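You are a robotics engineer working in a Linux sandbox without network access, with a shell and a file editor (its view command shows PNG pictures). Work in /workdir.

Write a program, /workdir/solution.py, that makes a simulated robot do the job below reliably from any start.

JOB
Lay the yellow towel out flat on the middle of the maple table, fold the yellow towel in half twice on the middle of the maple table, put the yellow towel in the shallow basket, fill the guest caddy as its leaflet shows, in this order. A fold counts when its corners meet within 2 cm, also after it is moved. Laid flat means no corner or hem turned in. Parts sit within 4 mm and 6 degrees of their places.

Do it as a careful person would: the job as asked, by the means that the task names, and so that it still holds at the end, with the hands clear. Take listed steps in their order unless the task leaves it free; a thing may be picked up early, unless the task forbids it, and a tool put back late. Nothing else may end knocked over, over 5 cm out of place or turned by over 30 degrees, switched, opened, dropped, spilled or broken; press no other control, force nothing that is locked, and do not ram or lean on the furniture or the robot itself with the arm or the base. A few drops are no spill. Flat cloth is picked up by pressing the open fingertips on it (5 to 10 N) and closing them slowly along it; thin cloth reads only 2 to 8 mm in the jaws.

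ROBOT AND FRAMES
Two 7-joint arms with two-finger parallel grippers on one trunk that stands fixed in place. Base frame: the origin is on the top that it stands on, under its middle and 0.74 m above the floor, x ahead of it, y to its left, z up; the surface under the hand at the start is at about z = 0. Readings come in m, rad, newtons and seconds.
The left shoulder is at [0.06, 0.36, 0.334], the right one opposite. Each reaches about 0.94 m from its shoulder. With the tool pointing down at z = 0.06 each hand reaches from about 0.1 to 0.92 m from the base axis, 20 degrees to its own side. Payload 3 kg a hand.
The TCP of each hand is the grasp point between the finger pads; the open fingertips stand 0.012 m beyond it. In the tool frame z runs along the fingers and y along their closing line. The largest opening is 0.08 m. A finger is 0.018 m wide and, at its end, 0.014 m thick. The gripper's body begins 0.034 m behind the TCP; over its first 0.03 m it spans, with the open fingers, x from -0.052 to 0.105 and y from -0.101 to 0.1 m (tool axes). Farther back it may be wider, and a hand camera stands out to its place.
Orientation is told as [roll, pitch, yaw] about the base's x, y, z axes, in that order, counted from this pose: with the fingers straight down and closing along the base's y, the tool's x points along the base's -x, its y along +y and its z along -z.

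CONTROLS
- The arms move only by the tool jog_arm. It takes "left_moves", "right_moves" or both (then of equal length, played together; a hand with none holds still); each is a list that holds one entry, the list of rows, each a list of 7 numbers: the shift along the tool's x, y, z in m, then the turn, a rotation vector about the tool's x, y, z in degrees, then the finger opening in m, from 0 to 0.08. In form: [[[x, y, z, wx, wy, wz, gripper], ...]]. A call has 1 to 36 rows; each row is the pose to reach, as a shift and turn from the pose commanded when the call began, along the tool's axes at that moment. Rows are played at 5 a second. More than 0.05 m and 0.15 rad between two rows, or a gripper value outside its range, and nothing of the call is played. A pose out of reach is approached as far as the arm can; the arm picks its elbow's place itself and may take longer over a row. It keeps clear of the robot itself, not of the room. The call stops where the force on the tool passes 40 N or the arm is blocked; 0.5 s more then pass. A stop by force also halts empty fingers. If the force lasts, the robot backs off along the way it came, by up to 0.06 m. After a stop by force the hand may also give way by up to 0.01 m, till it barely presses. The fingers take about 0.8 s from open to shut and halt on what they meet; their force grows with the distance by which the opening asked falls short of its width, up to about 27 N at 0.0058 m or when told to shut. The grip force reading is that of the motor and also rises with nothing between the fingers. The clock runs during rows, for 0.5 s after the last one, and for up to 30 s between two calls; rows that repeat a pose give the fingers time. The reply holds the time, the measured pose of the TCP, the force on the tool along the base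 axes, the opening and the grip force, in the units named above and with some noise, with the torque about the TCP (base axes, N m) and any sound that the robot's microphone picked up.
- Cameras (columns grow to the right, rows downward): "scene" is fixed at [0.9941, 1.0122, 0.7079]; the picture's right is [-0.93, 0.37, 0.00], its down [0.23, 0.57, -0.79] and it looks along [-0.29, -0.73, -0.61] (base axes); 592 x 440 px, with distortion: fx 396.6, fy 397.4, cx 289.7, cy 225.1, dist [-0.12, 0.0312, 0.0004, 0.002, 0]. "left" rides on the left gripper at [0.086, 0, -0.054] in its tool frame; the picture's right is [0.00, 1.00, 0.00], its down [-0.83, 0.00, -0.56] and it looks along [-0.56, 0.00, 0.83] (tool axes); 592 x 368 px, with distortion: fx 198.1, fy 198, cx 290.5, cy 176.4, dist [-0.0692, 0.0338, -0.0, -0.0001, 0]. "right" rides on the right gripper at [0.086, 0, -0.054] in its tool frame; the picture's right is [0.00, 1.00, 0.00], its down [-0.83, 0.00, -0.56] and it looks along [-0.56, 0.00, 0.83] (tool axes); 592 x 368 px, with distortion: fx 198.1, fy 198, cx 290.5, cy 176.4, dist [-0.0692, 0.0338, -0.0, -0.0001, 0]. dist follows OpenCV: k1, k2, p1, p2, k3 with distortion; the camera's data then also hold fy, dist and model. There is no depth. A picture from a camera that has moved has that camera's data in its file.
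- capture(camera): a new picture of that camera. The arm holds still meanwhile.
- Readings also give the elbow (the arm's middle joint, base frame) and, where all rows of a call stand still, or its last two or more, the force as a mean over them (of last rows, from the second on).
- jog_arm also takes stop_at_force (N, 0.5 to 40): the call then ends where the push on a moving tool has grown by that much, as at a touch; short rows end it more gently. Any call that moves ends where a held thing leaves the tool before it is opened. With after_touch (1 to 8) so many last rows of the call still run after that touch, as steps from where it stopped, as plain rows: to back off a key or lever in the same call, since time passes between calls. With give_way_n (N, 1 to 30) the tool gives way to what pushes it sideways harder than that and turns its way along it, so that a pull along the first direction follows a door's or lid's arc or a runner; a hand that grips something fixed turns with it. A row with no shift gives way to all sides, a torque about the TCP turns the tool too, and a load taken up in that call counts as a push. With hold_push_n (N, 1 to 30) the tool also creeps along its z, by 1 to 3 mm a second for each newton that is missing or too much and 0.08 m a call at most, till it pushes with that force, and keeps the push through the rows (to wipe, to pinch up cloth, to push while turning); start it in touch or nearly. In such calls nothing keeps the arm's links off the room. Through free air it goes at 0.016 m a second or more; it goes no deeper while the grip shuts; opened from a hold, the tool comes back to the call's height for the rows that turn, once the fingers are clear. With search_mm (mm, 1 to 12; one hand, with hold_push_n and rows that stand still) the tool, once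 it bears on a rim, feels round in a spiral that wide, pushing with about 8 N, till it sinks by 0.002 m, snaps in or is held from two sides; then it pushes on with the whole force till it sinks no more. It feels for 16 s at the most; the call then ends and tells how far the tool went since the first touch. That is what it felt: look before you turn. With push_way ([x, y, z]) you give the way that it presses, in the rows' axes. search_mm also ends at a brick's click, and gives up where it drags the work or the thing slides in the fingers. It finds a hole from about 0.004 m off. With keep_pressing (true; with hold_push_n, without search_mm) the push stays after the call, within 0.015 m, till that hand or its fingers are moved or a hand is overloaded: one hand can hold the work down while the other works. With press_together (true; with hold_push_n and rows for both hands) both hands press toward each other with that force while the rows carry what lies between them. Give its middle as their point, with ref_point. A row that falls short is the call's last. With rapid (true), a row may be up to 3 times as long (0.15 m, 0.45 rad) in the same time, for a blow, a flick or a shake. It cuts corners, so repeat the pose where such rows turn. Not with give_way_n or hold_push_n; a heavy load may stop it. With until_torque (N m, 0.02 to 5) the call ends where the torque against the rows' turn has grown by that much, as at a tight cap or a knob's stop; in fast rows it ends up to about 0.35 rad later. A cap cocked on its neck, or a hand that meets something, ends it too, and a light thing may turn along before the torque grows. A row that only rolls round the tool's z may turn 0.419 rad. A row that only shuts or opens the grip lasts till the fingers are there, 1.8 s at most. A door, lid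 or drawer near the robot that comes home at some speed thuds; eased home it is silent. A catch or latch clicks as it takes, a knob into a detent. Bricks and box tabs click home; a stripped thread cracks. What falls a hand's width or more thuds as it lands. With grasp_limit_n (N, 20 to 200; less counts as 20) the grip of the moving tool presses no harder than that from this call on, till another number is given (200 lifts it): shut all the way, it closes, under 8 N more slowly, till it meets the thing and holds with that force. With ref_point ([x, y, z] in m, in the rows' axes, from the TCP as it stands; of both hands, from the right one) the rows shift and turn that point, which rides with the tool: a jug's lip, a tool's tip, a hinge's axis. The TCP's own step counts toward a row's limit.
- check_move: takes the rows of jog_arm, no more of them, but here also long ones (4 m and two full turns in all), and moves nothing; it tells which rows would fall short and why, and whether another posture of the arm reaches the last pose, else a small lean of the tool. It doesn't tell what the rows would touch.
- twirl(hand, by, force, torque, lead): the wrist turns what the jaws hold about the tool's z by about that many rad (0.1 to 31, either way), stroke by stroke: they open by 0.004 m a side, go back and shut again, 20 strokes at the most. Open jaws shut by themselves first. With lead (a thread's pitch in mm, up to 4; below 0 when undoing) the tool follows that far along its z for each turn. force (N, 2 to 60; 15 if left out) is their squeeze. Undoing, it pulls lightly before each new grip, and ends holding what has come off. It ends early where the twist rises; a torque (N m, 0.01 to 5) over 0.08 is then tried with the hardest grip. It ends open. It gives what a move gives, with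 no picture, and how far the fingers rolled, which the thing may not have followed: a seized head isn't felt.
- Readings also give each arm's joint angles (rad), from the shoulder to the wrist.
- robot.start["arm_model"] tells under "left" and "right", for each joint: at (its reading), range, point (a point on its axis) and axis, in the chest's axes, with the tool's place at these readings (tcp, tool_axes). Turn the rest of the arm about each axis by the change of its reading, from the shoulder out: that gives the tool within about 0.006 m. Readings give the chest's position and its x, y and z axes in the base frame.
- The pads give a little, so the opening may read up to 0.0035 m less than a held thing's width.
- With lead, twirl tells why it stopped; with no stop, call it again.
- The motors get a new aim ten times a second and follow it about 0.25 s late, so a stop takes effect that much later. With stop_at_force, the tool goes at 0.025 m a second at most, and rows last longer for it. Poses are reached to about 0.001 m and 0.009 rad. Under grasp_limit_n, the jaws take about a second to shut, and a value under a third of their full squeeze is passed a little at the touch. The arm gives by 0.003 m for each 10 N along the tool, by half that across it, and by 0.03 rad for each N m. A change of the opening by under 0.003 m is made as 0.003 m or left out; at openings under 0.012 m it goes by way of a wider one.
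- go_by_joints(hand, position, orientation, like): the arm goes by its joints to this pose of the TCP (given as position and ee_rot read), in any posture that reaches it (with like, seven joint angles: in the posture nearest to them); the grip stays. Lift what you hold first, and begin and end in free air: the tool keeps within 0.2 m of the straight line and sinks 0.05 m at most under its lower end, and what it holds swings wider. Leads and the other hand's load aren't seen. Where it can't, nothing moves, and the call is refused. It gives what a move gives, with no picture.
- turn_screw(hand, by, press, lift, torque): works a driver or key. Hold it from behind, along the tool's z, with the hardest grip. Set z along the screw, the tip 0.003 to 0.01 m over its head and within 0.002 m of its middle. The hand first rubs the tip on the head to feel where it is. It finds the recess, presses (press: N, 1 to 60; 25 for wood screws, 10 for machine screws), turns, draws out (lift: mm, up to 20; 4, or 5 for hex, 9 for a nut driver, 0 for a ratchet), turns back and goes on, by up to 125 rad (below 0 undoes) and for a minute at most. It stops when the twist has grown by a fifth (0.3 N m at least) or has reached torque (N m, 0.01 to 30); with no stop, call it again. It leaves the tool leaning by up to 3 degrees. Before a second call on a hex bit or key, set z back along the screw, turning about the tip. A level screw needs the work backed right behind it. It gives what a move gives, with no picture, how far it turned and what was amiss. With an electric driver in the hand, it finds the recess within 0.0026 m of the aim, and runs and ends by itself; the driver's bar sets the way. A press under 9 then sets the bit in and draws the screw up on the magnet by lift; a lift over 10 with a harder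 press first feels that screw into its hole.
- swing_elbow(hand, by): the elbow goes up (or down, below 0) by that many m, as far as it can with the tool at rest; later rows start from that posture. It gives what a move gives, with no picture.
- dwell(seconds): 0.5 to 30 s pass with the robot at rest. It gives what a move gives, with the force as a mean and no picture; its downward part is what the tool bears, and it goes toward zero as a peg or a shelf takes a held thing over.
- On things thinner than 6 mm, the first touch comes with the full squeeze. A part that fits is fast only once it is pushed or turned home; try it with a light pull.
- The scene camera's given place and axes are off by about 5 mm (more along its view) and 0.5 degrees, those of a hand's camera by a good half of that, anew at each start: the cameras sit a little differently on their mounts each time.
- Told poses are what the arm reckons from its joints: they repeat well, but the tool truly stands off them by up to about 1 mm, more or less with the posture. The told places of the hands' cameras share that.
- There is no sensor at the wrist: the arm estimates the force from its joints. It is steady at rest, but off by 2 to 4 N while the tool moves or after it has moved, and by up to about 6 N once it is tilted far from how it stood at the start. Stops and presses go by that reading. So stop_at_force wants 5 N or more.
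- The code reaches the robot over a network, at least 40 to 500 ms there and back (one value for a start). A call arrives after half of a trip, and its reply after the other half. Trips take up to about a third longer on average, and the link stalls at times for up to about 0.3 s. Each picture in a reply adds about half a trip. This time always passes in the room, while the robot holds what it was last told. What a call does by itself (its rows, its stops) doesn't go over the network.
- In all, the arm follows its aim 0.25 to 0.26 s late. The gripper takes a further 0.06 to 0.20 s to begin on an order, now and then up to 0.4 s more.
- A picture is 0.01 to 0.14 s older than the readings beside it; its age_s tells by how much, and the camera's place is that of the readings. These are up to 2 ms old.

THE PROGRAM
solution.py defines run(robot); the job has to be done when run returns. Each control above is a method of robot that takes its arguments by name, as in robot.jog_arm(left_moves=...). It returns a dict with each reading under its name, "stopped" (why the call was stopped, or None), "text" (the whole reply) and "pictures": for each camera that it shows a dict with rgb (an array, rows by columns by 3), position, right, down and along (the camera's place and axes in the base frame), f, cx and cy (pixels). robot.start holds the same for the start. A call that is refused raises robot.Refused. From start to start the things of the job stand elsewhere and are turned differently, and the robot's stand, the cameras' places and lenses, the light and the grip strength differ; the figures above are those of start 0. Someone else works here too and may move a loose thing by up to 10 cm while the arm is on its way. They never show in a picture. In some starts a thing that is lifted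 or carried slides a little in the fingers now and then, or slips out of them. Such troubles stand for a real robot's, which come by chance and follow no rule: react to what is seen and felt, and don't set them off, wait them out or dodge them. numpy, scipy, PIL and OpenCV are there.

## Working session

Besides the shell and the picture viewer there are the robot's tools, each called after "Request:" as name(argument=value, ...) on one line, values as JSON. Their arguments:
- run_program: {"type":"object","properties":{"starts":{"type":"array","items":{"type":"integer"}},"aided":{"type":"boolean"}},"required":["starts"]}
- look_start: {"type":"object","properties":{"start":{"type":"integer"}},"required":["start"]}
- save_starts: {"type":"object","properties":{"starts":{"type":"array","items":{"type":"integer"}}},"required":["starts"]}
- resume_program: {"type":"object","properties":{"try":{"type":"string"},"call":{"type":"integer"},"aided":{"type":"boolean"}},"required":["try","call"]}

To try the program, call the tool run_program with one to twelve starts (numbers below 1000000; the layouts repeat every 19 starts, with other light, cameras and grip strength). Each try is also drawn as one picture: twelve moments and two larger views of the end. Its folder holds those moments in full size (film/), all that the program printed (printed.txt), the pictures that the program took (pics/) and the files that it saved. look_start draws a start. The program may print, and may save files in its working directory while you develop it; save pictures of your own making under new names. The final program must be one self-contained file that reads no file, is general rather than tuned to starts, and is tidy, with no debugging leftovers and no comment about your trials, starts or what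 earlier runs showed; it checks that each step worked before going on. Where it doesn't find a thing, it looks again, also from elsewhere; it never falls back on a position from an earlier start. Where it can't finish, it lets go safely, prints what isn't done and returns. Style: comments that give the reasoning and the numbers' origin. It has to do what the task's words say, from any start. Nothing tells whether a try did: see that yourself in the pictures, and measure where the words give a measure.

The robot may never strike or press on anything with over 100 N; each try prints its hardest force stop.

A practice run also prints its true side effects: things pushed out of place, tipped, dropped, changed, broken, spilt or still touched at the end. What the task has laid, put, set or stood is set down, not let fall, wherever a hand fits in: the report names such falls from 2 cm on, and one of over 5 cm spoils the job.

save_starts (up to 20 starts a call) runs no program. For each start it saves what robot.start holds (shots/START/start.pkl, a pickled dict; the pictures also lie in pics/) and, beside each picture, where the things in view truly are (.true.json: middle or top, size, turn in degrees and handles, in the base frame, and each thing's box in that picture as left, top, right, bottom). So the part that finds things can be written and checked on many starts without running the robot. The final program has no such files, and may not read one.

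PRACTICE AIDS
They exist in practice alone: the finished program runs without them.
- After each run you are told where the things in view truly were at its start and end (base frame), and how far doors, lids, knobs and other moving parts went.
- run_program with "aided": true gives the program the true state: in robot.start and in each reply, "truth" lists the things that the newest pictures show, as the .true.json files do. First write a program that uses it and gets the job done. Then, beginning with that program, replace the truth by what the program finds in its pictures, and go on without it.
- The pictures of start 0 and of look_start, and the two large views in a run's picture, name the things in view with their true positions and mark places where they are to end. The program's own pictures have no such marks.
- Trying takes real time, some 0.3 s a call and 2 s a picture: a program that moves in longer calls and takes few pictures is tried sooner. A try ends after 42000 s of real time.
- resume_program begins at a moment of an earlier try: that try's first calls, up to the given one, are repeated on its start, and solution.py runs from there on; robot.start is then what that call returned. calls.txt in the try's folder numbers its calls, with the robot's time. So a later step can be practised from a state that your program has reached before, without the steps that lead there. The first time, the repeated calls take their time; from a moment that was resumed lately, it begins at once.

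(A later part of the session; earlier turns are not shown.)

```bash
cd /workdir; cat src/5_towel.py
```

```text
# ------------------------------------------------------------------------------ the towel

# A pinch: the jaws' opening, the TCP's height with the fingertips on the cloth, the push.
Pinch = namedtuple("Pinch", "opening z push")
CORNER = Pinch(0.046, 0.018, 8)
# By layers: the thicker the stack, the more has to be gathered to lift its lowest layer.
STACK = {1: Pinch(0.05, 0.018, 8), 2: Pinch(0.056, 0.023, 9), 4: Pinch(WIDE, 0.032, 10)}
# By layers: how the hanging stack is drawn in, as x from the table's edge, z and the hands'
# roll.  A bend moves each layer along the next, so the thicker stack is kept straight longer.
DRAW_IN = {1: ((0.033, 0.151, 30), (-0.032, 0.042, 25), (-0.092, 0.034, 15), (-0.21, 0.028, 10)),
           2: ((0.033, 0.108, 30), (-0.092, 0.11, 21), (-0.142, 0.085, 17), (-0.182, 0.055, 13), (-0.2, 0.033, 10))}
PULL = {LEFT: -90, RIGHT: 90}  # the bearing of the cloth from each hand when both hold it


def pinch_spot(outline, tip, closing, deeper):
    """The place nearest to a tip at which both fingertips stand wholly on the cloth, or
    evenly astride it where it is too narrow for that."""
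    spots = Sheet(tip, (0.07, 0.07), 0.003).xy.reshape(-1, 2)
    spots = spots[np.linalg.norm(spots - tip, axis=1) < 0.048 + 1.4 * deeper]
    pad = way(closing) * (CORNER.opening / 2 + 0.007)
    lack = sum(np.maximum(need + deeper - depth_in(outline, spots + shift), 0) ** 2
               for shift, need in ((-pad, 0.01), (0, 0.016), (pad, 0.01)))
    return spots[np.argmin(np.linalg.norm(spots - tip, axis=1) + lack / 0.002)]


def back_to_back(middle, z, span, angle=90, lean=10, roll=0):
    """Poses of both hands, the left at this bearing from the right.  They lean apart so that
    their bodies have room; roll swings the fingers towards the table's front edge."""
    half = way(angle) * span / 2
    return {LEFT: Pose(at(middle + half, z), pointing(angle - 180, -lean, roll)),
            RIGHT: Pose(at(middle - half, z), pointing(angle, -lean, -roll))}


class Towel:
    """Spreads, folds and stows the towel."""

    def __init__(self, robot, room):
        self.robot, self.room = robot, room
        self.misses = 0  # pinches in a row that lifted nothing; each changes the next a little
        self.done = 0  # how many of its steps are done
        self.box = None  # the rectangle that the towel should fill now
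        self.ends = None  # the bearing of its loose corners from its middle, once folded twice
        tray, caddy = (box.corners()[:, 1].max() for box in (room.tray, room.caddy))
        # Lying flat it keeps 2 cm from the front edge, and as far from tray and caddy as the
        # right arm's reach to its middle allows.
        self.middle = np.array([room.edge - 0.157, min(max(tray + 0.26, caddy + 0.245), 0.32)])
        self.y_wide = max(self.middle[1], caddy + 0.265)  # for its diagonal
        # The right hand's y in the folds; the basket's own place stays free.
        basket = room.homes.get("basket", room.basket).corners()[:, 1].min()
        self.y_fold = max(min(max(tray + 0.12, caddy + 0.06), 0.155, basket - 0.22), caddy + 0.04)
        note('towel plan', self.middle, self.y_wide, self.y_fold)  #DBG

    # ---- hands

    def together(self, steps, **options):
        return self.robot.move({hand: [step[hand] for step in steps] for hand in steps[0]}, **options)

    def holds(self, hand):
        return self.robot.grip[hand] == 0 and self.robot.width(hand) > 0.002

    def aside(self):
        """The right hand's place while the left one works."""
        return Pose(np.array([0.52, self.middle[1] - 0.45, 0.3]), pointing(30), CORNER.opening)

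    def pinch(self, poses, kind):
        """Presses the open fingertips on the cloth and closes them along it."""
        robot = self.robot
        for hand, pose in poses.items():
            robot.travel({hand: Pose(pose.point + UP * 0.1, pose.axes, kind.opening)})
        self.together([{hand: Pose(pose.point + UP * 0.02) for hand, pose in poses.items()}], step=0.03)
        self.together([poses], step=0.005, stop_at_force=12)
        opening, wait = kind.opening, 4
        for _ in range(4):  # cloth that slips under the fingers stops the call; they close on
            grips = [opening] * wait + list(np.linspace(opening, 0, 2 + int(opening / 0.007))[1:])
            if not robot.play({h: [Pose(robot.point(h), robot.axes(h), grip) for grip in grips] for h in poses},
                              hold_push_n=kind.push):
                break
            opening, wait = max(map(robot.width, poses)), 0
        note(' pinched', 'm%d' % self.misses, *[np.r_[robot.point(h) * 1000, robot.width(h) * 1000, robot.yaw(h)] for h in poses])  #DBG
        if not all(map(self.holds, poses)):
            self.let_go(poses)
            raise Trouble("a pinch came up empty")

    def unpinch(self, hands, kind, ahead=(0, 0)):
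        """Opening under pressure undoes a pinch.  If a way ahead is given, the hands follow
        it so that their rear fingers stay where they are."""
        robot, rows = self.robot, {}
        for hand in hands:
            point, axes, shut = robot.point(hand), robot.axes(hand), robot.width(hand)
            grips = np.r_[np.linspace(shut + 0.003, kind.opening, 9), kind.opening]
            rows[hand] = [Pose(point, axes, 0.0)] * 4 + [Pose(point + at(ahead, 0) * (g - shut) / 2, axes, g) for g in grips]
        robot.play(rows, hold_push_n=kind.push)
        self.lift(hands, 0.09)

    def pick_up(self, poses, by):
        self.misses += 1
        self.pinch(poses, CORNER)
        self.lift(poses, by)
        self.misses = 0

    def lift(self, hands, by):
        self.together([{hand: Pose(self.robot.point(hand) + UP * by) for hand in hands}], step=0.03)

    def let_go(self, hands):
        self.together([{hand: Pose(None, None, CORNER.opening) for hand in hands}], rest=1)
        self.lift(hands, 0.09)

    def set_down(self):
        """After a mishap: what the hands still hold is brought down over the free space.  If
        it slips on the way, the hands are looked over anew; if they are stuck, they open."""
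        try:
            persist(self.empty_hands, lambda: None)
        except Trouble:
            self.together([{hand: Pose(None, None, CORNER.opening) for hand in HANDS}], rest=1)

    def empty_hands(self):
        robot = self.robot
        for hand in HANDS:
            if robot.point(hand)[2] < 0.05 or robot.grip[hand] == 0 and not self.holds(hand):
                self.let_go([hand])
        full = [hand for hand in HANDS if self.holds(hand)]
        if len(full) == 1:
            idle = other(full[0])
            robot.go(idle, Pose(at(robot.point(idle), max(robot.point(idle)[2], 0.2))))
            robot.travel({idle: parked(idle)})
        if full:
            free = self.middle if len(full) == 2 else [self.middle[0], self.y_fold + 0.09]
            shift = free - np.mean([robot.point(hand)[:2] for hand in full], axis=0)
            path = [{h: at(robot.point(h)[:2] + shift + [x, 0], z) for h in full} for x, z in ((0.03, 0.3), (-0.03, 0.06))]
            self.together([{h: Pose(p, robot.arm[h].leaned(p, robot.axes(h))) for h, p in step.items()} for step in path],
                          step=0.03)
            self.let_go(full)

    def look(self, xy=None, z=0.005, yaw=0):
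        """A picture of the work space, or of a place, and the towel's outline in it."""
        def finder(picture):
            outline = find_outline(picture, z)
            return None if outline is None else (picture, outline)
        robot, xy = self.robot, self.middle if xy is None else xy
        eye = np.array([xy[0], max(xy[1], -0.02)]) - 0.03 * way(yaw)  # the left arm's reach
        robot.travel({RIGHT: self.aside(), LEFT: overhead(eye, 0.38, yaw, 15, None)})
        seen = finder(robot.look(LEFT)) or search(robot, LEFT, finder, "towel", xy - [0.1, 0], 0.5)
        report(robot, 'look', seen[1])  #DBG
        return seen

    def measure(self, xy, z, yaw=0):
        """The towel's rectangle and its flaw.  In views from opposite sides the errors of
        the camera's mounting and of the assumed height cancel."""
        boxes, flaws = zip(*(fit_cloth(self.look(xy, z, yaw - turn)[1]) for turn in (0, 180)))
        return Box(*(np.mean(values, axis=0) for values in zip(*boxes))), np.mean(flaws)

    # ---- spreading

    def corner_grip(self, hand, outline, tip, inward, skew, both):
        """A pose for pinching a tip, with the closing line about skew off the inward way,
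        and the hand's yaw once it pulls against the other.  The fingers may lean about their
        closing line only, or one of them would miss the cloth."""
        robot, options = self.robot, []
        for closing in bearing(inward) + skew + np.array([0, 30, -30, 60, -60, 90]):
            xy = pinch_spot(outline, tip, closing, 0.004 * (self.misses % 4))
            centre, later = robot.mid_yaw(hand, xy), robot.mid_yaw(hand, self.middle - 0.18 * way(PULL[hand]))
            for side, tilt in product((-90, 90), (0, -10, 10, -20, 20)):
                yaw = nearest(closing + side, centre)
                held = nearest(yaw + PULL[hand] - bearing(inward), later)
                pose = Pose(at(xy, CORNER.z), pointing(yaw, tilt))
                body = pose.point + hand_underside(CORNER.opening) @ pose.axes.T
                if (max(abs(yaw - centre), abs(held - later)) < 148 and (abs(held - yaw) < 150 or not both)
                        and robot.arm[hand].stretch(*pose[:2]) < 0.695 and self.room.clearance(body) > 0.004):
                    options.append((abs(tilt) + 0.08 * abs(held + 0.1 * PULL[hand]), pose, held))
            if options:
                return min(options, key=lambda option: option[0])[1:]
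        return None

    def pinch_tip(self, hand, outline, tips):
        """Takes the first of these tips that it can and returns the hand's yaw for pulling.
        Closing across the tip, both fingers meet cloth of the same thickness; a corner that
        lies quite flat may only give in to the next try, along a hem."""
        grips = (self.corner_grip(hand, outline, tip.xy, sum(tip.sides), 90 + 45 * self.misses, hand == RIGHT)
                 for tip in tips)
        pose, yaw = next(filter(None, grips), (None, None))
        if pose is None:
            raise Trouble("no tip of the towel is within reach")
        self.pick_up({hand: pose}, 0.13)
        return yaw

    def dangle(self, point, yaw):
        """The left hand's pose with the towel hanging from it, as near this yaw as it can."""
        centre = self.robot.mid_yaw(LEFT, np.array(point))
        return self.robot.reach(LEFT, point, np.clip(yaw, centre - 145, centre + 145))

    def hang(self, yaw):
        """Lets the towel hang from the left hand and returns how long it hangs, seen from
        the side by the right hand."""
        robot, top = self.robot, at(self.middle - [0.03, 0.2], 0.57)
        robot.travel({LEFT: self.dangle(top, yaw), RIGHT: overhead(top[:2] - [0, 0.33], 0.3, 90, -35, None)})
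        robot.call("dwell", seconds=0.5)
        picture = robot.look(RIGHT)
        mask = towel_mask(picture)
        if mask is None or not self.holds(LEFT):
            raise Trouble("the towel does not hang from the hand")
        rays = picture.rays(np.argwhere(mask)[:, ::-1])
        heights = picture.eye[2] + rays[:, 2] * (top[1] - picture.eye[1]) / np.maximum(rays[:, 1], 0.1)
        return float(np.clip(top[2] - np.percentile(heights, 0.1), 0.28, 0.52))

    def trail(self, length, yaw):
        """Draws the hanging towel to the left, so that its lowest tip trails on the table."""
        robot, (x, y) = self.robot, self.middle
        path = (x - 0.03, y - 0.2, length + 0.035), (x - 0.02, y + 0.08, length - 0.1), (x - 0.02, y + 0.2, max(length - 0.22, 0.08))
        robot.move({LEFT: [self.dangle(point, yaw) for point in path], RIGHT: [Pose(None), self.aside(), Pose(None)]},
                   step=0.04)

    def trailing_tips(self, outline):
        end = outline[np.argmin(outline[:, 1])]
        tips = sorted(find_tips(outline), key=lambda tip: tip.xy[1] + 0.006 * tip.flaw)
        return [tip for tip in tips if tip.xy[1] < end[1] + 0.03] + [Tip(end, [way(45), way(135)], 9)]

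    def catch_trailing_tip(self):
        robot = self.robot
        robot.travel({RIGHT: robot.reach(RIGHT, at(self.middle - [0.01, 0.13], 0.23), 30)})
        outline = find_outline(robot.look(RIGHT))
        if outline is None:
            raise Trouble("the trailing towel is not to be seen")
        report(robot, 'trailed', outline)  #DBG
        return self.pinch_tip(RIGHT, outline, self.trailing_tips(outline)[:1])

    def abreast(self, yaws, y, span, path):
        """Poses of two hands that hold the towel by an edge along y, for each (x, z)."""
        return [{hand: self.robot.reach(hand, (x, y - way(PULL[hand])[1] * span / 2, z), yaws[hand])
                 for hand in HANDS} for x, z in path]

    def stretch(self, yaws, y, slack, most):
        """Holds the towel up and draws the hands apart until it is taut; returns the span."""
        self.together(self.abreast(yaws, y, slack, [(0.5, 0.32)]))
        self.together(self.abreast(yaws, y, most, [(0.5, 0.32)]), step=0.01, stop_at_force=5)
        span = np.linalg.norm(self.robot.point(LEFT) - self.robot.point(RIGHT))
        note(' taut', slack, span, most, *map(self.robot.width, HANDS))  #DBG
        if not all(map(self.holds, HANDS)):
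            raise Trouble("the towel slid out of the fingers")
        return span

    def lay_diagonal(self, outline):
        """Whatever point the towel hangs by, a corner is lowest; hanging by a corner, the
        opposite one is.  Stretched between these two and laid down, it shows the other two
        corners as two flaps."""
        robot, x = self.robot, self.room.edge
        tips = sorted(find_tips(outline), key=lambda tip: tip.flaw)
        tips = tips[self.misses // 3:] + tips + self.trailing_tips(outline)
        for _ in range(5):
            yaw = self.pinch_tip(LEFT, outline, tips)
            length = self.hang(yaw)
            note(' hangs', length)  #DBG
            self.trail(length, yaw)
            if length > 0.425:  # the diagonal is 0.497, less what the pinch takes
                break
            robot.go(LEFT, robot.reach(LEFT, at(self.middle + [-0.02, 0.18], 0.07), yaw))
            self.let_go([LEFT])
            _, outline = self.look()
            tips = self.trailing_tips(outline)
        else:
            raise Trouble("no corner of the towel was caught")
        yaws = {LEFT: yaw, RIGHT: persist(self.catch_trailing_tip, lambda: None, 4)}
        span = self.stretch(yaws, self.y_wide, length - 0.11, length) - 0.025
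        self.together(self.abreast(yaws, self.y_wide, span, [(x - 0.3, 0.26), (x - 0.2, 0.18), (x - 0.09, 0.08), (x - 0.05, 0.03)]),
                      step=0.035)
        self.let_go(HANDS)

    def long_hem(self, picture, outline):
        """Grips for the two ends of a long hem that nothing lies on, or None.  The fingers
        close along the hem, for a pleat across the pull holds best."""
        hems = []
        for tip, side in product(find_tips(outline), (0, 1)):
            if tip.flaw < 1.3:
                points, clear = trace_hem(picture, tip, side)
                length = np.linalg.norm(points[-1] - points[0])
                if length > 0.3 and clear > 0.85:
                    ends = min(t.flaw + 40 * np.linalg.norm(t.xy - points[-1]) for t in find_tips(outline))
                    hems.append((tip.flaw + min(ends, 3) + 20 * abs(length - 0.405) - 10 * clear + 2 * points[:, 0].mean(), points))
        for cost, points in sorted(hems, key=lambda hem: hem[0]):
            right, left = points[[0, -1]] if points[0, 1] < points[-1, 1] else points[[-1, 0]]
            grips = {LEFT: self.corner_grip(LEFT, outline, left, right - left, 0, True),
                     RIGHT: self.corner_grip(RIGHT, outline, right, left - right, 0, True)}
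            note(' hem', cost, right, left, bool(grips[LEFT]), bool(grips[RIGHT]))  #DBG
            if all(grips.values()):
                return grips
        return None

    def lay_by_hem(self, grips, nearly_flat):
        """Lifts the towel by a long hem, so that it falls open, and lays it down.  The hem
        that was not held comes out straight, so a first lay leaves that one on the near side
        for the last lay, which draws the towel in over the table's edge."""
        x, y = self.room.edge, self.middle[1]
        self.pick_up({hand: grip[0] for hand, grip in grips.items()}, 0.1)
        span = np.linalg.norm(self.robot.point(LEFT) - self.robot.point(RIGHT))
        yaws = {hand: grip[1] for hand, grip in grips.items()}
        span = self.stretch(yaws, y, min(span - 0.04, 0.3), 0.39) - 0.012
        if nearly_flat:
            self.together(self.abreast(yaws, y, span, [(x + 0.015, 0.31)]), rest=2)
            near = self.middle[0] - TOWEL_HALF[1] + 0.015
            path = [(x + 0.005, 0.22), (near + 0.04, 0.045), (near, 0.022)]
        else:
            path = [(x - 0.32, 0.3), (x - 0.29, 0.26), (x - 0.06, 0.04), (x - 0.03, 0.025)]
        self.together(self.abreast(yaws, y, span, path), step=0.03)
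        self.let_go(HANDS)

    def lies_flat(self, outline):
        box, flaw = fit_cloth(outline)
        return (share_open(outline) > 0.93 and flaw < 0.018 and (box.half > TOWEL_HALF - [0.011, 0.006]).all()
                and abs(box.angle - 90) < 10 and np.linalg.norm(box.middle - self.middle) < 0.035)

    def spread(self):
        """Looks and acts until the towel lies flat in its place."""
        before = 0.0  # how open it lay before the last lay by a hem
        for _ in range(24):
            try:
                picture, outline = self.look()
                if self.lies_flat(outline):
                    return
                share = share_open(outline)
                grips = self.misses < 4 and (share > 0.8 or share > before + 0.08) and self.long_hem(picture, outline)
                if grips:
                    self.lay_by_hem(grips, share > 0.72)
                else:
                    self.lay_diagonal(outline)
                before = share if grips else 0.0
            except MISHAPS as trouble:
                tell(trouble)
                self.set_down()
        raise Trouble("the towel would not lie flat")

    # ---- folding

    def inspect(self, layers, floor=0.0, yaw=0):
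        """Measures the towel and checks it against the rectangle that it should fill.  Halves
        that miss each other by 2 cm make that 1 cm too wide or crooked."""
        box, flaw = self.measure(self.box.middle, floor + layers * LAYER - 0.003, yaw)
        note('check', layers, (box.half - self.box.half) * 2000, flaw * 1000, box.middle, box.angle)  #DBG
        flaws, sizes = {1: (0.018, 0.009), 2: (0.0105, 0.0045), 4: (0.013, 0.0045)}[layers]
        if flaw > flaws or not (np.abs(box.half - self.box.half) < sizes).all():
            raise Trouble("the towel's corners do not meet" if layers > 1 else "the towel is not flat")
        return box

    def fold(self, layers):
        """Lifts the towel by its middle line, so that the halves hang evenly side by side.
        Turned, and drawn in over the table's edge, they stay straight and together; the new
        crease ends as the near side."""
        robot, edge, kind = self.robot, self.room.edge, STACK[layers]
        box = self.inspect(layers)
        length, span = box.half[0], 2 * box.half[1] - 0.04
        lean = 10 if layers == 1 else 21  # one behind the other, the wrists need 0.3 between them
        side = 1 if self.middle[1] > 0 else -1  # the nearer arm takes the far end of the line
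        angle = nearest(box.angle + 90, 90 - 90 * side, 180)
        line, high, y = box.middle, length + 0.028, self.y_fold + span / 2
        self.pinch(back_to_back(line, kind.z, span, angle, lean), kind)
        # Two layers doubled read 8 mm and more in the jaws, one alone 7 mm at the most.
        if layers == 2 and min(map(robot.width, HANDS)) < 0.0075:
            self.unpinch(HANDS, kind)
            raise Trouble("a layer of the towel was left behind")
        self.together([back_to_back(line, high, span, angle, lean)], step=0.03)
        note('  lifted', *map(robot.width, HANDS))  #DBG
        # The hanging stack is 3 cm thick at its foot, and all of it has to clear the edge.
        path = DRAW_IN[layers]
        self.together([back_to_back(line + t * ([0.6, y] - line), high, span, angle + t * (90 - angle), lean)
                       for t in np.arange(1, 7) / 6] + [back_to_back([edge + path[0][0], y], high, span, roll=30)], rest=3)
        self.together([back_to_back([edge + x, y], z, span, roll=roll) for x, z, roll in path], step=0.025)
        note('  laid', *map(robot.width, HANDS))  #DBG
        self.let_go(HANDS)
        half = np.array([box.half[1], length / 2])
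        self.box, self.ends = Box(np.array([edge + path[-1][0] - 0.02 + half[1], y]), 90, half), 90 - angle

    # ---- stowing

    def stow(self):
        """The left hand pinches all four layers next to the last crease, where they are tied
        to each other, and draws the towel crosswise into the basket, from the far side."""
        box, basket = self.inspect(4), self.room.find_basket_again()
        self.carry(box, nearest(box.angle + 90, 180, 180), basket, 0.0)

    def carry(self, box, lead, basket, floor, inset=0.05, along=0.0, finish=-0.002):
        robot, kind = self.robot, STACK[4]
        aim = nearest(basket.angle + 90, 270, 180)
        along *= np.sign(way(self.ends) @ way(lead + 90))
        spot = box.middle + np.array([box.half[1] - inset, along]) @ spin(lead).T
        robot.by_joints(LEFT, Pose(at(spot, 0.15), pointing(lead - 270)))
        stack(self, 'start', lead)  #DBG
        self.pinch({LEFT: Pose(at(spot, kind.z + floor), pointing(lead - 270))}, kind)
        stack(self, 'pinch', lead)  #DBG
        low = robot.point(LEFT)[2] - floor + BASKET_FLOOR

        def over(u, z):
            return robot.reach(LEFT, at(basket.middle + np.array([u, along]) @ spin(aim).T, z), aim - 270)
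        robot.go(LEFT, Pose(at(spot, 0.06)), Pose(at(spot + 0.03 * way(lead), 0.165)), step=0.025)
        stack(self, 'hang ', lead)  #DBG
        robot.go(LEFT, over(-0.16, 0.165), over(-0.15, 0.135), over(-0.11, 0.13), step=0.035)
        # The loose edges brush over the rim, so they trail when they reach the floor.
        robot.go(LEFT, over(-0.085, 0.1), over(-0.05, 0.085), over(-0.03, 0.06), over(-0.017, 0.044), over(finish, low + 0.002), step=0.014)
        self.ends += aim - lead
        stack(self, 'down ', aim)  #DBG
        if not self.holds(LEFT):
            raise Trouble("the towel slid out of the fingers")
        self.unpinch([LEFT], kind, way(aim))
        stack(self, 'open ', aim)  #DBG
        self.box = Box(basket.middle, aim + 90, box.half)

    def check_stowed(self):
        stowed = self.inspect(4, BASKET_FLOOR, 25)
        if self.room.find_basket_again().gap(stowed.corners()).max() > -0.008:
            raise Trouble("the towel does not lie within the basket")

    def take_out(self):
        """Brings the towel back to the table if any of it lies in the basket."""
        basket = self.room.find_basket_again()
        _, outline = self.look(basket.middle, 0.02)
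        spots = basket.place(Sheet(np.zeros(2), (0.08, 0.07), 0.01).xy.reshape(-1, 2))
        depths = depth_in(outline, spots)
        if depths.max() > -0.01:
            spot = spots[depths.argmax()]
            yaw = nearest(basket.angle + 90, self.robot.mid_yaw(LEFT, spot), 180)
            self.pinch({LEFT: Pose(at(spot, 0.04), pointing(yaw))}, STACK[4])
            self.lift([LEFT], 0.25)
            self.set_down()

    def run(self):
        """One go at the towel's three steps.  After a mishap that leaves the towel as it was,
        only that step is repeated."""
        if self.done >= 2:
            self.take_out()
            self.room.clear()
        self.done = 0
        self.spread()
        self.box, self.done = Box(self.middle, 90, TOWEL_HALF - [0.004, 0]), 1
        for layers in (1, 2):
            persist(lambda layers=layers: self.fold(layers), self.set_down)
        self.box, self.done = persist(lambda: self.inspect(4), self.set_down, 2), 2
        self.room.return_basket(self.box.outline())
        persist(self.stow, self.set_down)
        persist(self.check_stowed, self.set_down, 2)
        self.done = 3
```

```bash
cd /workdir; cat src/1_core.py src/3_common.py
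```

```text
"""Lay the towel flat, fold it twice, put it in the basket, fill the guest caddy.

Lengths are in m and angles in degrees, in the base frame: x points to the table's front
edge, y to the robot's left.  Sizes of things are known; every place comes from pictures.
"""
from collections import namedtuple
from contextlib import suppress
from itertools import product

import cv2
import numpy as np
from scipy import ndimage, optimize
from scipy.spatial.transform import Rotation

HANDS = LEFT, RIGHT = "left", "right"
UP = np.array([0.0, 0.0, 1.0])
TOOL_DOWN = np.diag([-1.0, 1.0, -1.0])  # the tool's axes at roll = pitch = yaw = 0
LENS = np.array([0.086, 0.0, -0.054])  # the hand camera in the tool frame
WIDE = 0.08  # the largest opening


class Trouble(Exception):
    """A step did not work; the caller looks again and retries."""


class Refusal(Trouble):
    """The robot turned a call down, and nothing has moved."""


# A picture that makes no sense may also end in an empty choice or a fit that fails.
MISHAPS = Trouble, ValueError, IndexError, cv2.error


# ------------------------------------------------------------------------------ geometry

def unit(v):
    return np.asarray(v, float) / max(np.linalg.norm(v), 1e-9)


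def way(angle):
    """The level unit vector with this bearing."""
    return np.array([np.cos(np.radians(angle)), np.sin(np.radians(angle))])


def bearing(v):
    return np.degrees(np.arctan2(v[1], v[0]))


def nearest(angle, to, period=360):
    """The equivalent of an angle that lies closest to another."""
    return (angle - to + period / 2) % period - period / 2 + to


def spin(angle):
    """Rotation in the plane; points given as rows go into a thing's frame by p @ spin."""
    return np.column_stack([way(angle), way(angle + 90)])


def about(axis, angle):
    return Rotation.from_euler(axis, angle, degrees=True).as_matrix()


def pointing(yaw, tilt=0.0, roll=0.0):
    """Tool axes: fingers down, swung by tilt towards the camera's side and by roll along
    the closing line, then turned about the vertical.  At yaw 0 the camera is on the
    robot's side."""
    return about("z", yaw) @ about("x", roll) @ about("y", tilt) @ TOOL_DOWN


def at(xy, z):
    """Points of the plane, raised to a height."""
    xy = np.asarray(xy, float)[..., :2]
    return np.concatenate([xy, np.full(xy.shape[:-1] + (1,), float(z))], axis=-1)


def circle(count):
    return way(np.arange(count) * 360 / count).T


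def beyond_box(points, half):
    """Signed distance of points from a box of these half sizes round the origin."""
    over = np.abs(points) - half
    return np.linalg.norm(np.maximum(over, 0), axis=-1) + np.minimum(over.max(axis=-1), 0)


class Box(namedtuple("Box", "middle angle half")):
    """A rectangle on the table; angle is the bearing of its first axis."""

    def place(self, local):
        return self.middle + np.asarray(local) @ spin(self.angle).T

    def corners(self):
        return self.place(np.array([[1, 1], [-1, 1], [-1, -1], [1, -1]]) * self.half)

    def outline(self):
        corners = self.corners()
        return np.linspace(corners, np.roll(corners, 1, axis=0), 16).reshape(-1, 2)

    def gap(self, points):
        return beyond_box((points - self.middle) @ spin(self.angle), self.half)


# ------------------------------------------------------------------------------ the robot

Pose = namedtuple("Pose", "point axes grip", defaults=(None, None))  # None keeps the last


class Arm:
    """One arm's kinematics, from the model that the robot tells."""

    def __init__(self, model, chest):
        self.rest = np.array(model["at"])
        self.low, self.high = np.array(model["range"]).T
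        self.points = np.array(model["point"]) + chest
        self.axes = np.array([unit(a) for a in model["axis"]])
        self.tcp = np.array(model["tcp"]) + chest
        self.tool = np.array(model["tool_axes"]).T
        self.shoulder = self.points[0]

    def forward(self, joints):
        turn, shift, points, axes = np.eye(3), np.zeros(3), [], []
        steps = Rotation.from_rotvec(self.axes * (joints - self.rest)[:, None]).as_matrix()
        for step, point, axis in zip(steps, self.points, self.axes):
            points.append(turn @ point + shift)
            axes.append(turn @ axis)
            shift = shift + turn @ (point - step @ point)
            turn = turn @ step
        return turn @ self.tcp + shift, turn @ self.tool, np.array(points), np.array(axes)

    def posture(self, point, axes):
        """Joints for a pose with the elbow on top (third joint at 0), or None."""
        aim = bearing(point - self.shoulder)
        twist = (bearing(axes[:, 1]) - 90 - aim) * np.sign(self.axes[6, 2])
        twist = np.radians(nearest(twist, np.degrees(self.low[6] + self.high[6]) / 2))
        joints = np.array([np.radians(aim) * np.sign(self.axes[0, 2]), 0.3, 0, 1.9, 0, 1, twist])
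        free = [0, 1, 3, 4, 5, 6]
        for _ in range(40):
            joints = np.clip(joints, self.low + 0.05, self.high - 0.05)
            tcp, tool, points, spindles = self.forward(joints)
            miss = np.r_[point - tcp, 0.3 * Rotation.from_matrix(axes @ tool.T).as_rotvec()]
            if np.linalg.norm(miss) < 5e-4:
                return joints
            rates = np.r_[np.cross(spindles, tcp - points).T, 0.3 * spindles.T][:, free]
            step = np.linalg.solve(rates.T @ rates + 1e-4 * np.eye(6), rates.T @ miss)
            joints[free] += np.clip(step, -0.4, 0.4)
        return None

    def stretch(self, point, axes):
        """Distance from shoulder to wrist; the straight arm has 0.719, the folded one 0.23.
        The wrist lies 0.207 behind the TCP and 0.088 off the tool's axis."""
        back = point - 0.207 * axes[:, 2] - self.shoulder
        along = back @ axes[:, 2]
        return np.hypot(along, np.linalg.norm(back - along * axes[:, 2]) - 0.088)

    def leaned(self, point, axes):
        """The axes, with the fingers swung away from the shoulder if the reach needs it."""
        hinge = unit(np.cross(point - self.shoulder, UP))
        for angle in np.radians(np.arange(0, 46, 2)):
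            swung = Rotation.from_rotvec(hinge * angle).as_matrix() @ axes
            if self.stretch(point, swung) < 0.69:
                break
        return swung


class Robot:
    """The controls, spoken to in poses of the base frame."""

    def __init__(self, link):
        self.link, self.now = link, link.start
        chest = np.array(self.now["chest position"])
        self.arm = {h: Arm(self.now["arm_model"][h], chest) for h in HANDS}
        self.grip = {h: self.width(h) if self.width(h) > 0.015 else 0.0 for h in HANDS}
        self.mount = {h: np.zeros(6) for h in HANDS}  # each camera's error on its mount

    def point(self, hand):
        return np.array(self.now[hand + "_position"])

    def axes(self, hand):
        return Rotation.from_euler("xyz", self.now[hand + "_ee_rot"]).as_matrix() @ TOOL_DOWN

    def yaw(self, hand):
        return nearest(bearing(self.axes(hand)[:, 1]) - 90, self.mid_yaw(hand, self.point(hand)))

    def width(self, hand):
        return self.now[hand + "_grip_width"]

    def reach(self, hand, point, yaw, grip=None, roll=0.0):
        """A pose that points down as steeply as the reach allows."""
        point = np.array(point, float)
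        return Pose(point, self.arm[hand].leaned(point, pointing(yaw, 0, roll)), grip)

    def look(self, hand):
        reply = self.link.capture(camera=hand)
        return Picture(reply["pictures"][hand], self.mount[hand])

    def call(self, control, **arguments):
        try:
            self.now = getattr(self.link, control)(**arguments)
        except self.link.Refused as refusal:
            raise Refusal(f"{control} was refused: {refusal}") from None
        return self.now["stopped"]

    def play(self, paths, **options):
        """Plays poses row by row and returns why the call stopped, if it did.  A call
        without options is meant to arrive, so there a stop is trouble."""
        for first in range(0, len(next(iter(paths.values()))), 36):
            part = {h: path[first:first + 36] for h, path in paths.items()}
            rows = {}
            for hand, poses in part.items():
                origin, back = self.point(hand), self.axes(hand).T
                rows[hand + "_moves"] = [[np.r_[
                    back @ (p.point - origin),
                    Rotation.from_matrix(back @ p.axes).as_rotvec(degrees=True),
                    np.clip(p.grip, 0, WIDE)].tolist() for p in poses]]
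                self.grip[hand] = poses[-1].grip
            stopped = self.call("jog_arm", **rows, **options)
            short = max(np.linalg.norm(self.point(h) - p[-1].point) for h, p in part.items())
            if not options and (stopped or short > 0.015):
                note('SHORT',stopped,*[np.r_[self.point(h),p[-1].point] for h,p in part.items()],*[np.array(self.now[h+'_joint angles']) for h in part])  #DBG
                raise Trouble(stopped or f"a hand fell {short * 1000:.0f} mm short")
            if stopped:
                return stopped
        return None

    def move(self, ways, step=0.045, rest=0, **options):
        """Takes the hands through their waypoints together, by at most step and 0.14 rad
        a row (0.4 rad when only rolling), and then stands still for rest rows."""
        paths = {h: [Pose(self.point(h), self.axes(h), self.grip[h])] for h in ways}
        for goals in zip(*ways.values()):
            legs, count = {}, 1
            for hand, goal in zip(ways, goals):
                old = paths[hand][-1]
                new = Pose(*(o if g is None else np.asarray(g, float) for o, g in zip(old, goal)))
                turn = Rotation.from_matrix(old.axes.T @ new.axes).as_rotvec()
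                shift = np.linalg.norm(new.point - old.point)
                rolls = shift < 1e-6 and np.linalg.norm(turn[:2]) < 1e-6
                count = max(count, shift / step, np.linalg.norm(turn) / (0.4 if rolls else 0.14))
                legs[hand] = old, new, turn
            for t in np.linspace(0, 1, int(np.ceil(count)) + 1)[1:]:
                for hand, (old, new, turn) in legs.items():
                    paths[hand].append(Pose(old.point + t * (new.point - old.point),
                                            old.axes @ Rotation.from_rotvec(t * turn).as_matrix(),
                                            old.grip + t * (new.grip - old.grip)))
        return self.play({h: p[1:] + p[-1:] * rest for h, p in paths.items()}, **options)

    def go(self, hand, *poses, **options):
        return self.move({hand: poses}, **options)

    def by_joints(self, hand, pose):
        """Goes to a pose in the posture with the elbow on top."""
        joints = self.arm[hand].posture(pose.point, pose.axes)
        if joints is None:
            raise Trouble(f"the {hand} hand cannot reach {np.round(pose.point, 2)}")
        angles = Rotation.from_matrix(pose.axes @ TOOL_DOWN).as_euler("xyz")
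        stopped = self.call("go_by_joints", hand=hand, position=pose.point.tolist(),
                            orientation=angles.tolist(), like=joints.tolist())
        if stopped:
            raise Trouble(stopped)

    def travel(self, goals):
        """A move through free air.  Rows turn the short way round, so a long turn of the
        wrist starts with a plain roll.  They also let the elbow wander, so an arm whose
        elbow has sunk goes by its joints."""
        for hand, goal in goals.items():
            now, then = self.now[hand + "_joint angles"], self.arm[hand].posture(goal.point, goal.axes)
            if then is None:  # the rows may still get there, with the elbow to one side
                continue
            roll = np.degrees(then[6] - now[6]) * (1 if hand == RIGHT else -1)
            if abs(now[2]) > 0.7 and self.point(hand)[2] > 0.2 and goal.point[2] > 0.2:
                with suppress(Refusal):  # where it finds no way, the rows may
                    self.by_joints(hand, goal)
                    continue
            if abs(roll) > 75:
                self.go(hand, *(Pose(None, self.axes(hand) @ about("z", roll * k)) for k in (0.4, 0.8)))
        self.move({hand: [goal] for hand, goal in goals.items()})

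    def mid_yaw(self, hand, xy):
        """The middle of the wrist's range of 328 degrees: 45 inwards of the arm's bearing."""
        return bearing(xy[:2] - self.arm[hand].shoulder[:2]) + (45 if hand == RIGHT else -45)

    def yaws(self, hand, xy):
        return 10 * (round(self.mid_yaw(hand, xy) / 10) + np.arange(-14, 15))


def overhead(xy, height, yaw=0.0, tilt=15.0, grip=WIDE):
    """The pose that puts a hand's camera at this place."""
    axes = pointing(yaw, tilt)
    return Pose(at(xy, height) - axes @ LENS, axes, grip)


# ------------------------------------------------------------------------------ looking round

def other(hand):
    return LEFT if hand == RIGHT else RIGHT


def parked(hand):
    """A pose on the hand's own side, above everything and out of the other's way."""
    return Pose(np.array([0.42, 0.52 if hand == LEFT else -0.52, 0.33]), pointing(0))


def hand_underside(opening):
    """Points of the faces of the hand that come down on things, in the tool frame."""
    jaw = opening / 2
    faces = [(-0.02, 0.02, 0, 0.102, 0.034), (-0.03, 0.03, 0, 0.102, 0.08),  # body
             (-0.053, -0.03, 0, 0.018, 0.043), (0.075, 0.11, 0, 0.02, 0.048),  # plug, camera
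             (0.03, 0.075, 0, 0.02, 0.062),  # the camera's stalk
             (-0.01, 0.01, jaw, jaw + 0.014, -0.012), (-0.01, 0.01, jaw, jaw + 0.026, 0.012)]
    half = np.array([(x, y, -height) for x0, x1, y0, y1, height in faces
                     for x in np.linspace(x0, x1, 4) for y in np.linspace(y0, y1, 2 + int((y1 - y0) / 0.01))])
    return np.vstack([half, half * [1, -1, 1]])


def search(robot, hand, finder, name, xy, height, tilt=15):
    """Looks for a thing from above a place, and then from places round it."""
    for shift, yaw in ((0, 0), 0), ((0.05, -0.13), 20), ((0.05, 0.13), -20), ((-0.08, 0), 0):
        robot.travel({hand: overhead(np.add(xy, shift), height, yaw, tilt, None)})
        found = finder(robot.look(hand))
        if found is not None:
            return found
    raise Trouble(f"the {name} is not to be seen")


def retreat(robot):
    """Takes both hands straight up and then to their own sides."""
    for hand in HANDS:
        robot.go(hand, Pose(at(robot.point(hand), max(robot.point(hand)[2], 0.22))))
    for hand in sorted(HANDS, key=lambda h: np.linalg.norm(robot.point(h) - parked(h).point)):
        robot.travel({hand: parked(hand)})


def tell(trouble):
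    print(f"Trouble: {trouble}.")
    note(f"Trouble: {trouble}.", '' if isinstance(trouble, Trouble) else __import__('traceback').format_exc())  #DBG


def persist(step, recover, tries=3):
    """Runs a step until it works, making the robot safe after each failure."""
    for left in reversed(range(tries)):
        try:
            return step()
        except MISHAPS as trouble:
            tell(trouble)
            recover()
            if not left:
                raise
```

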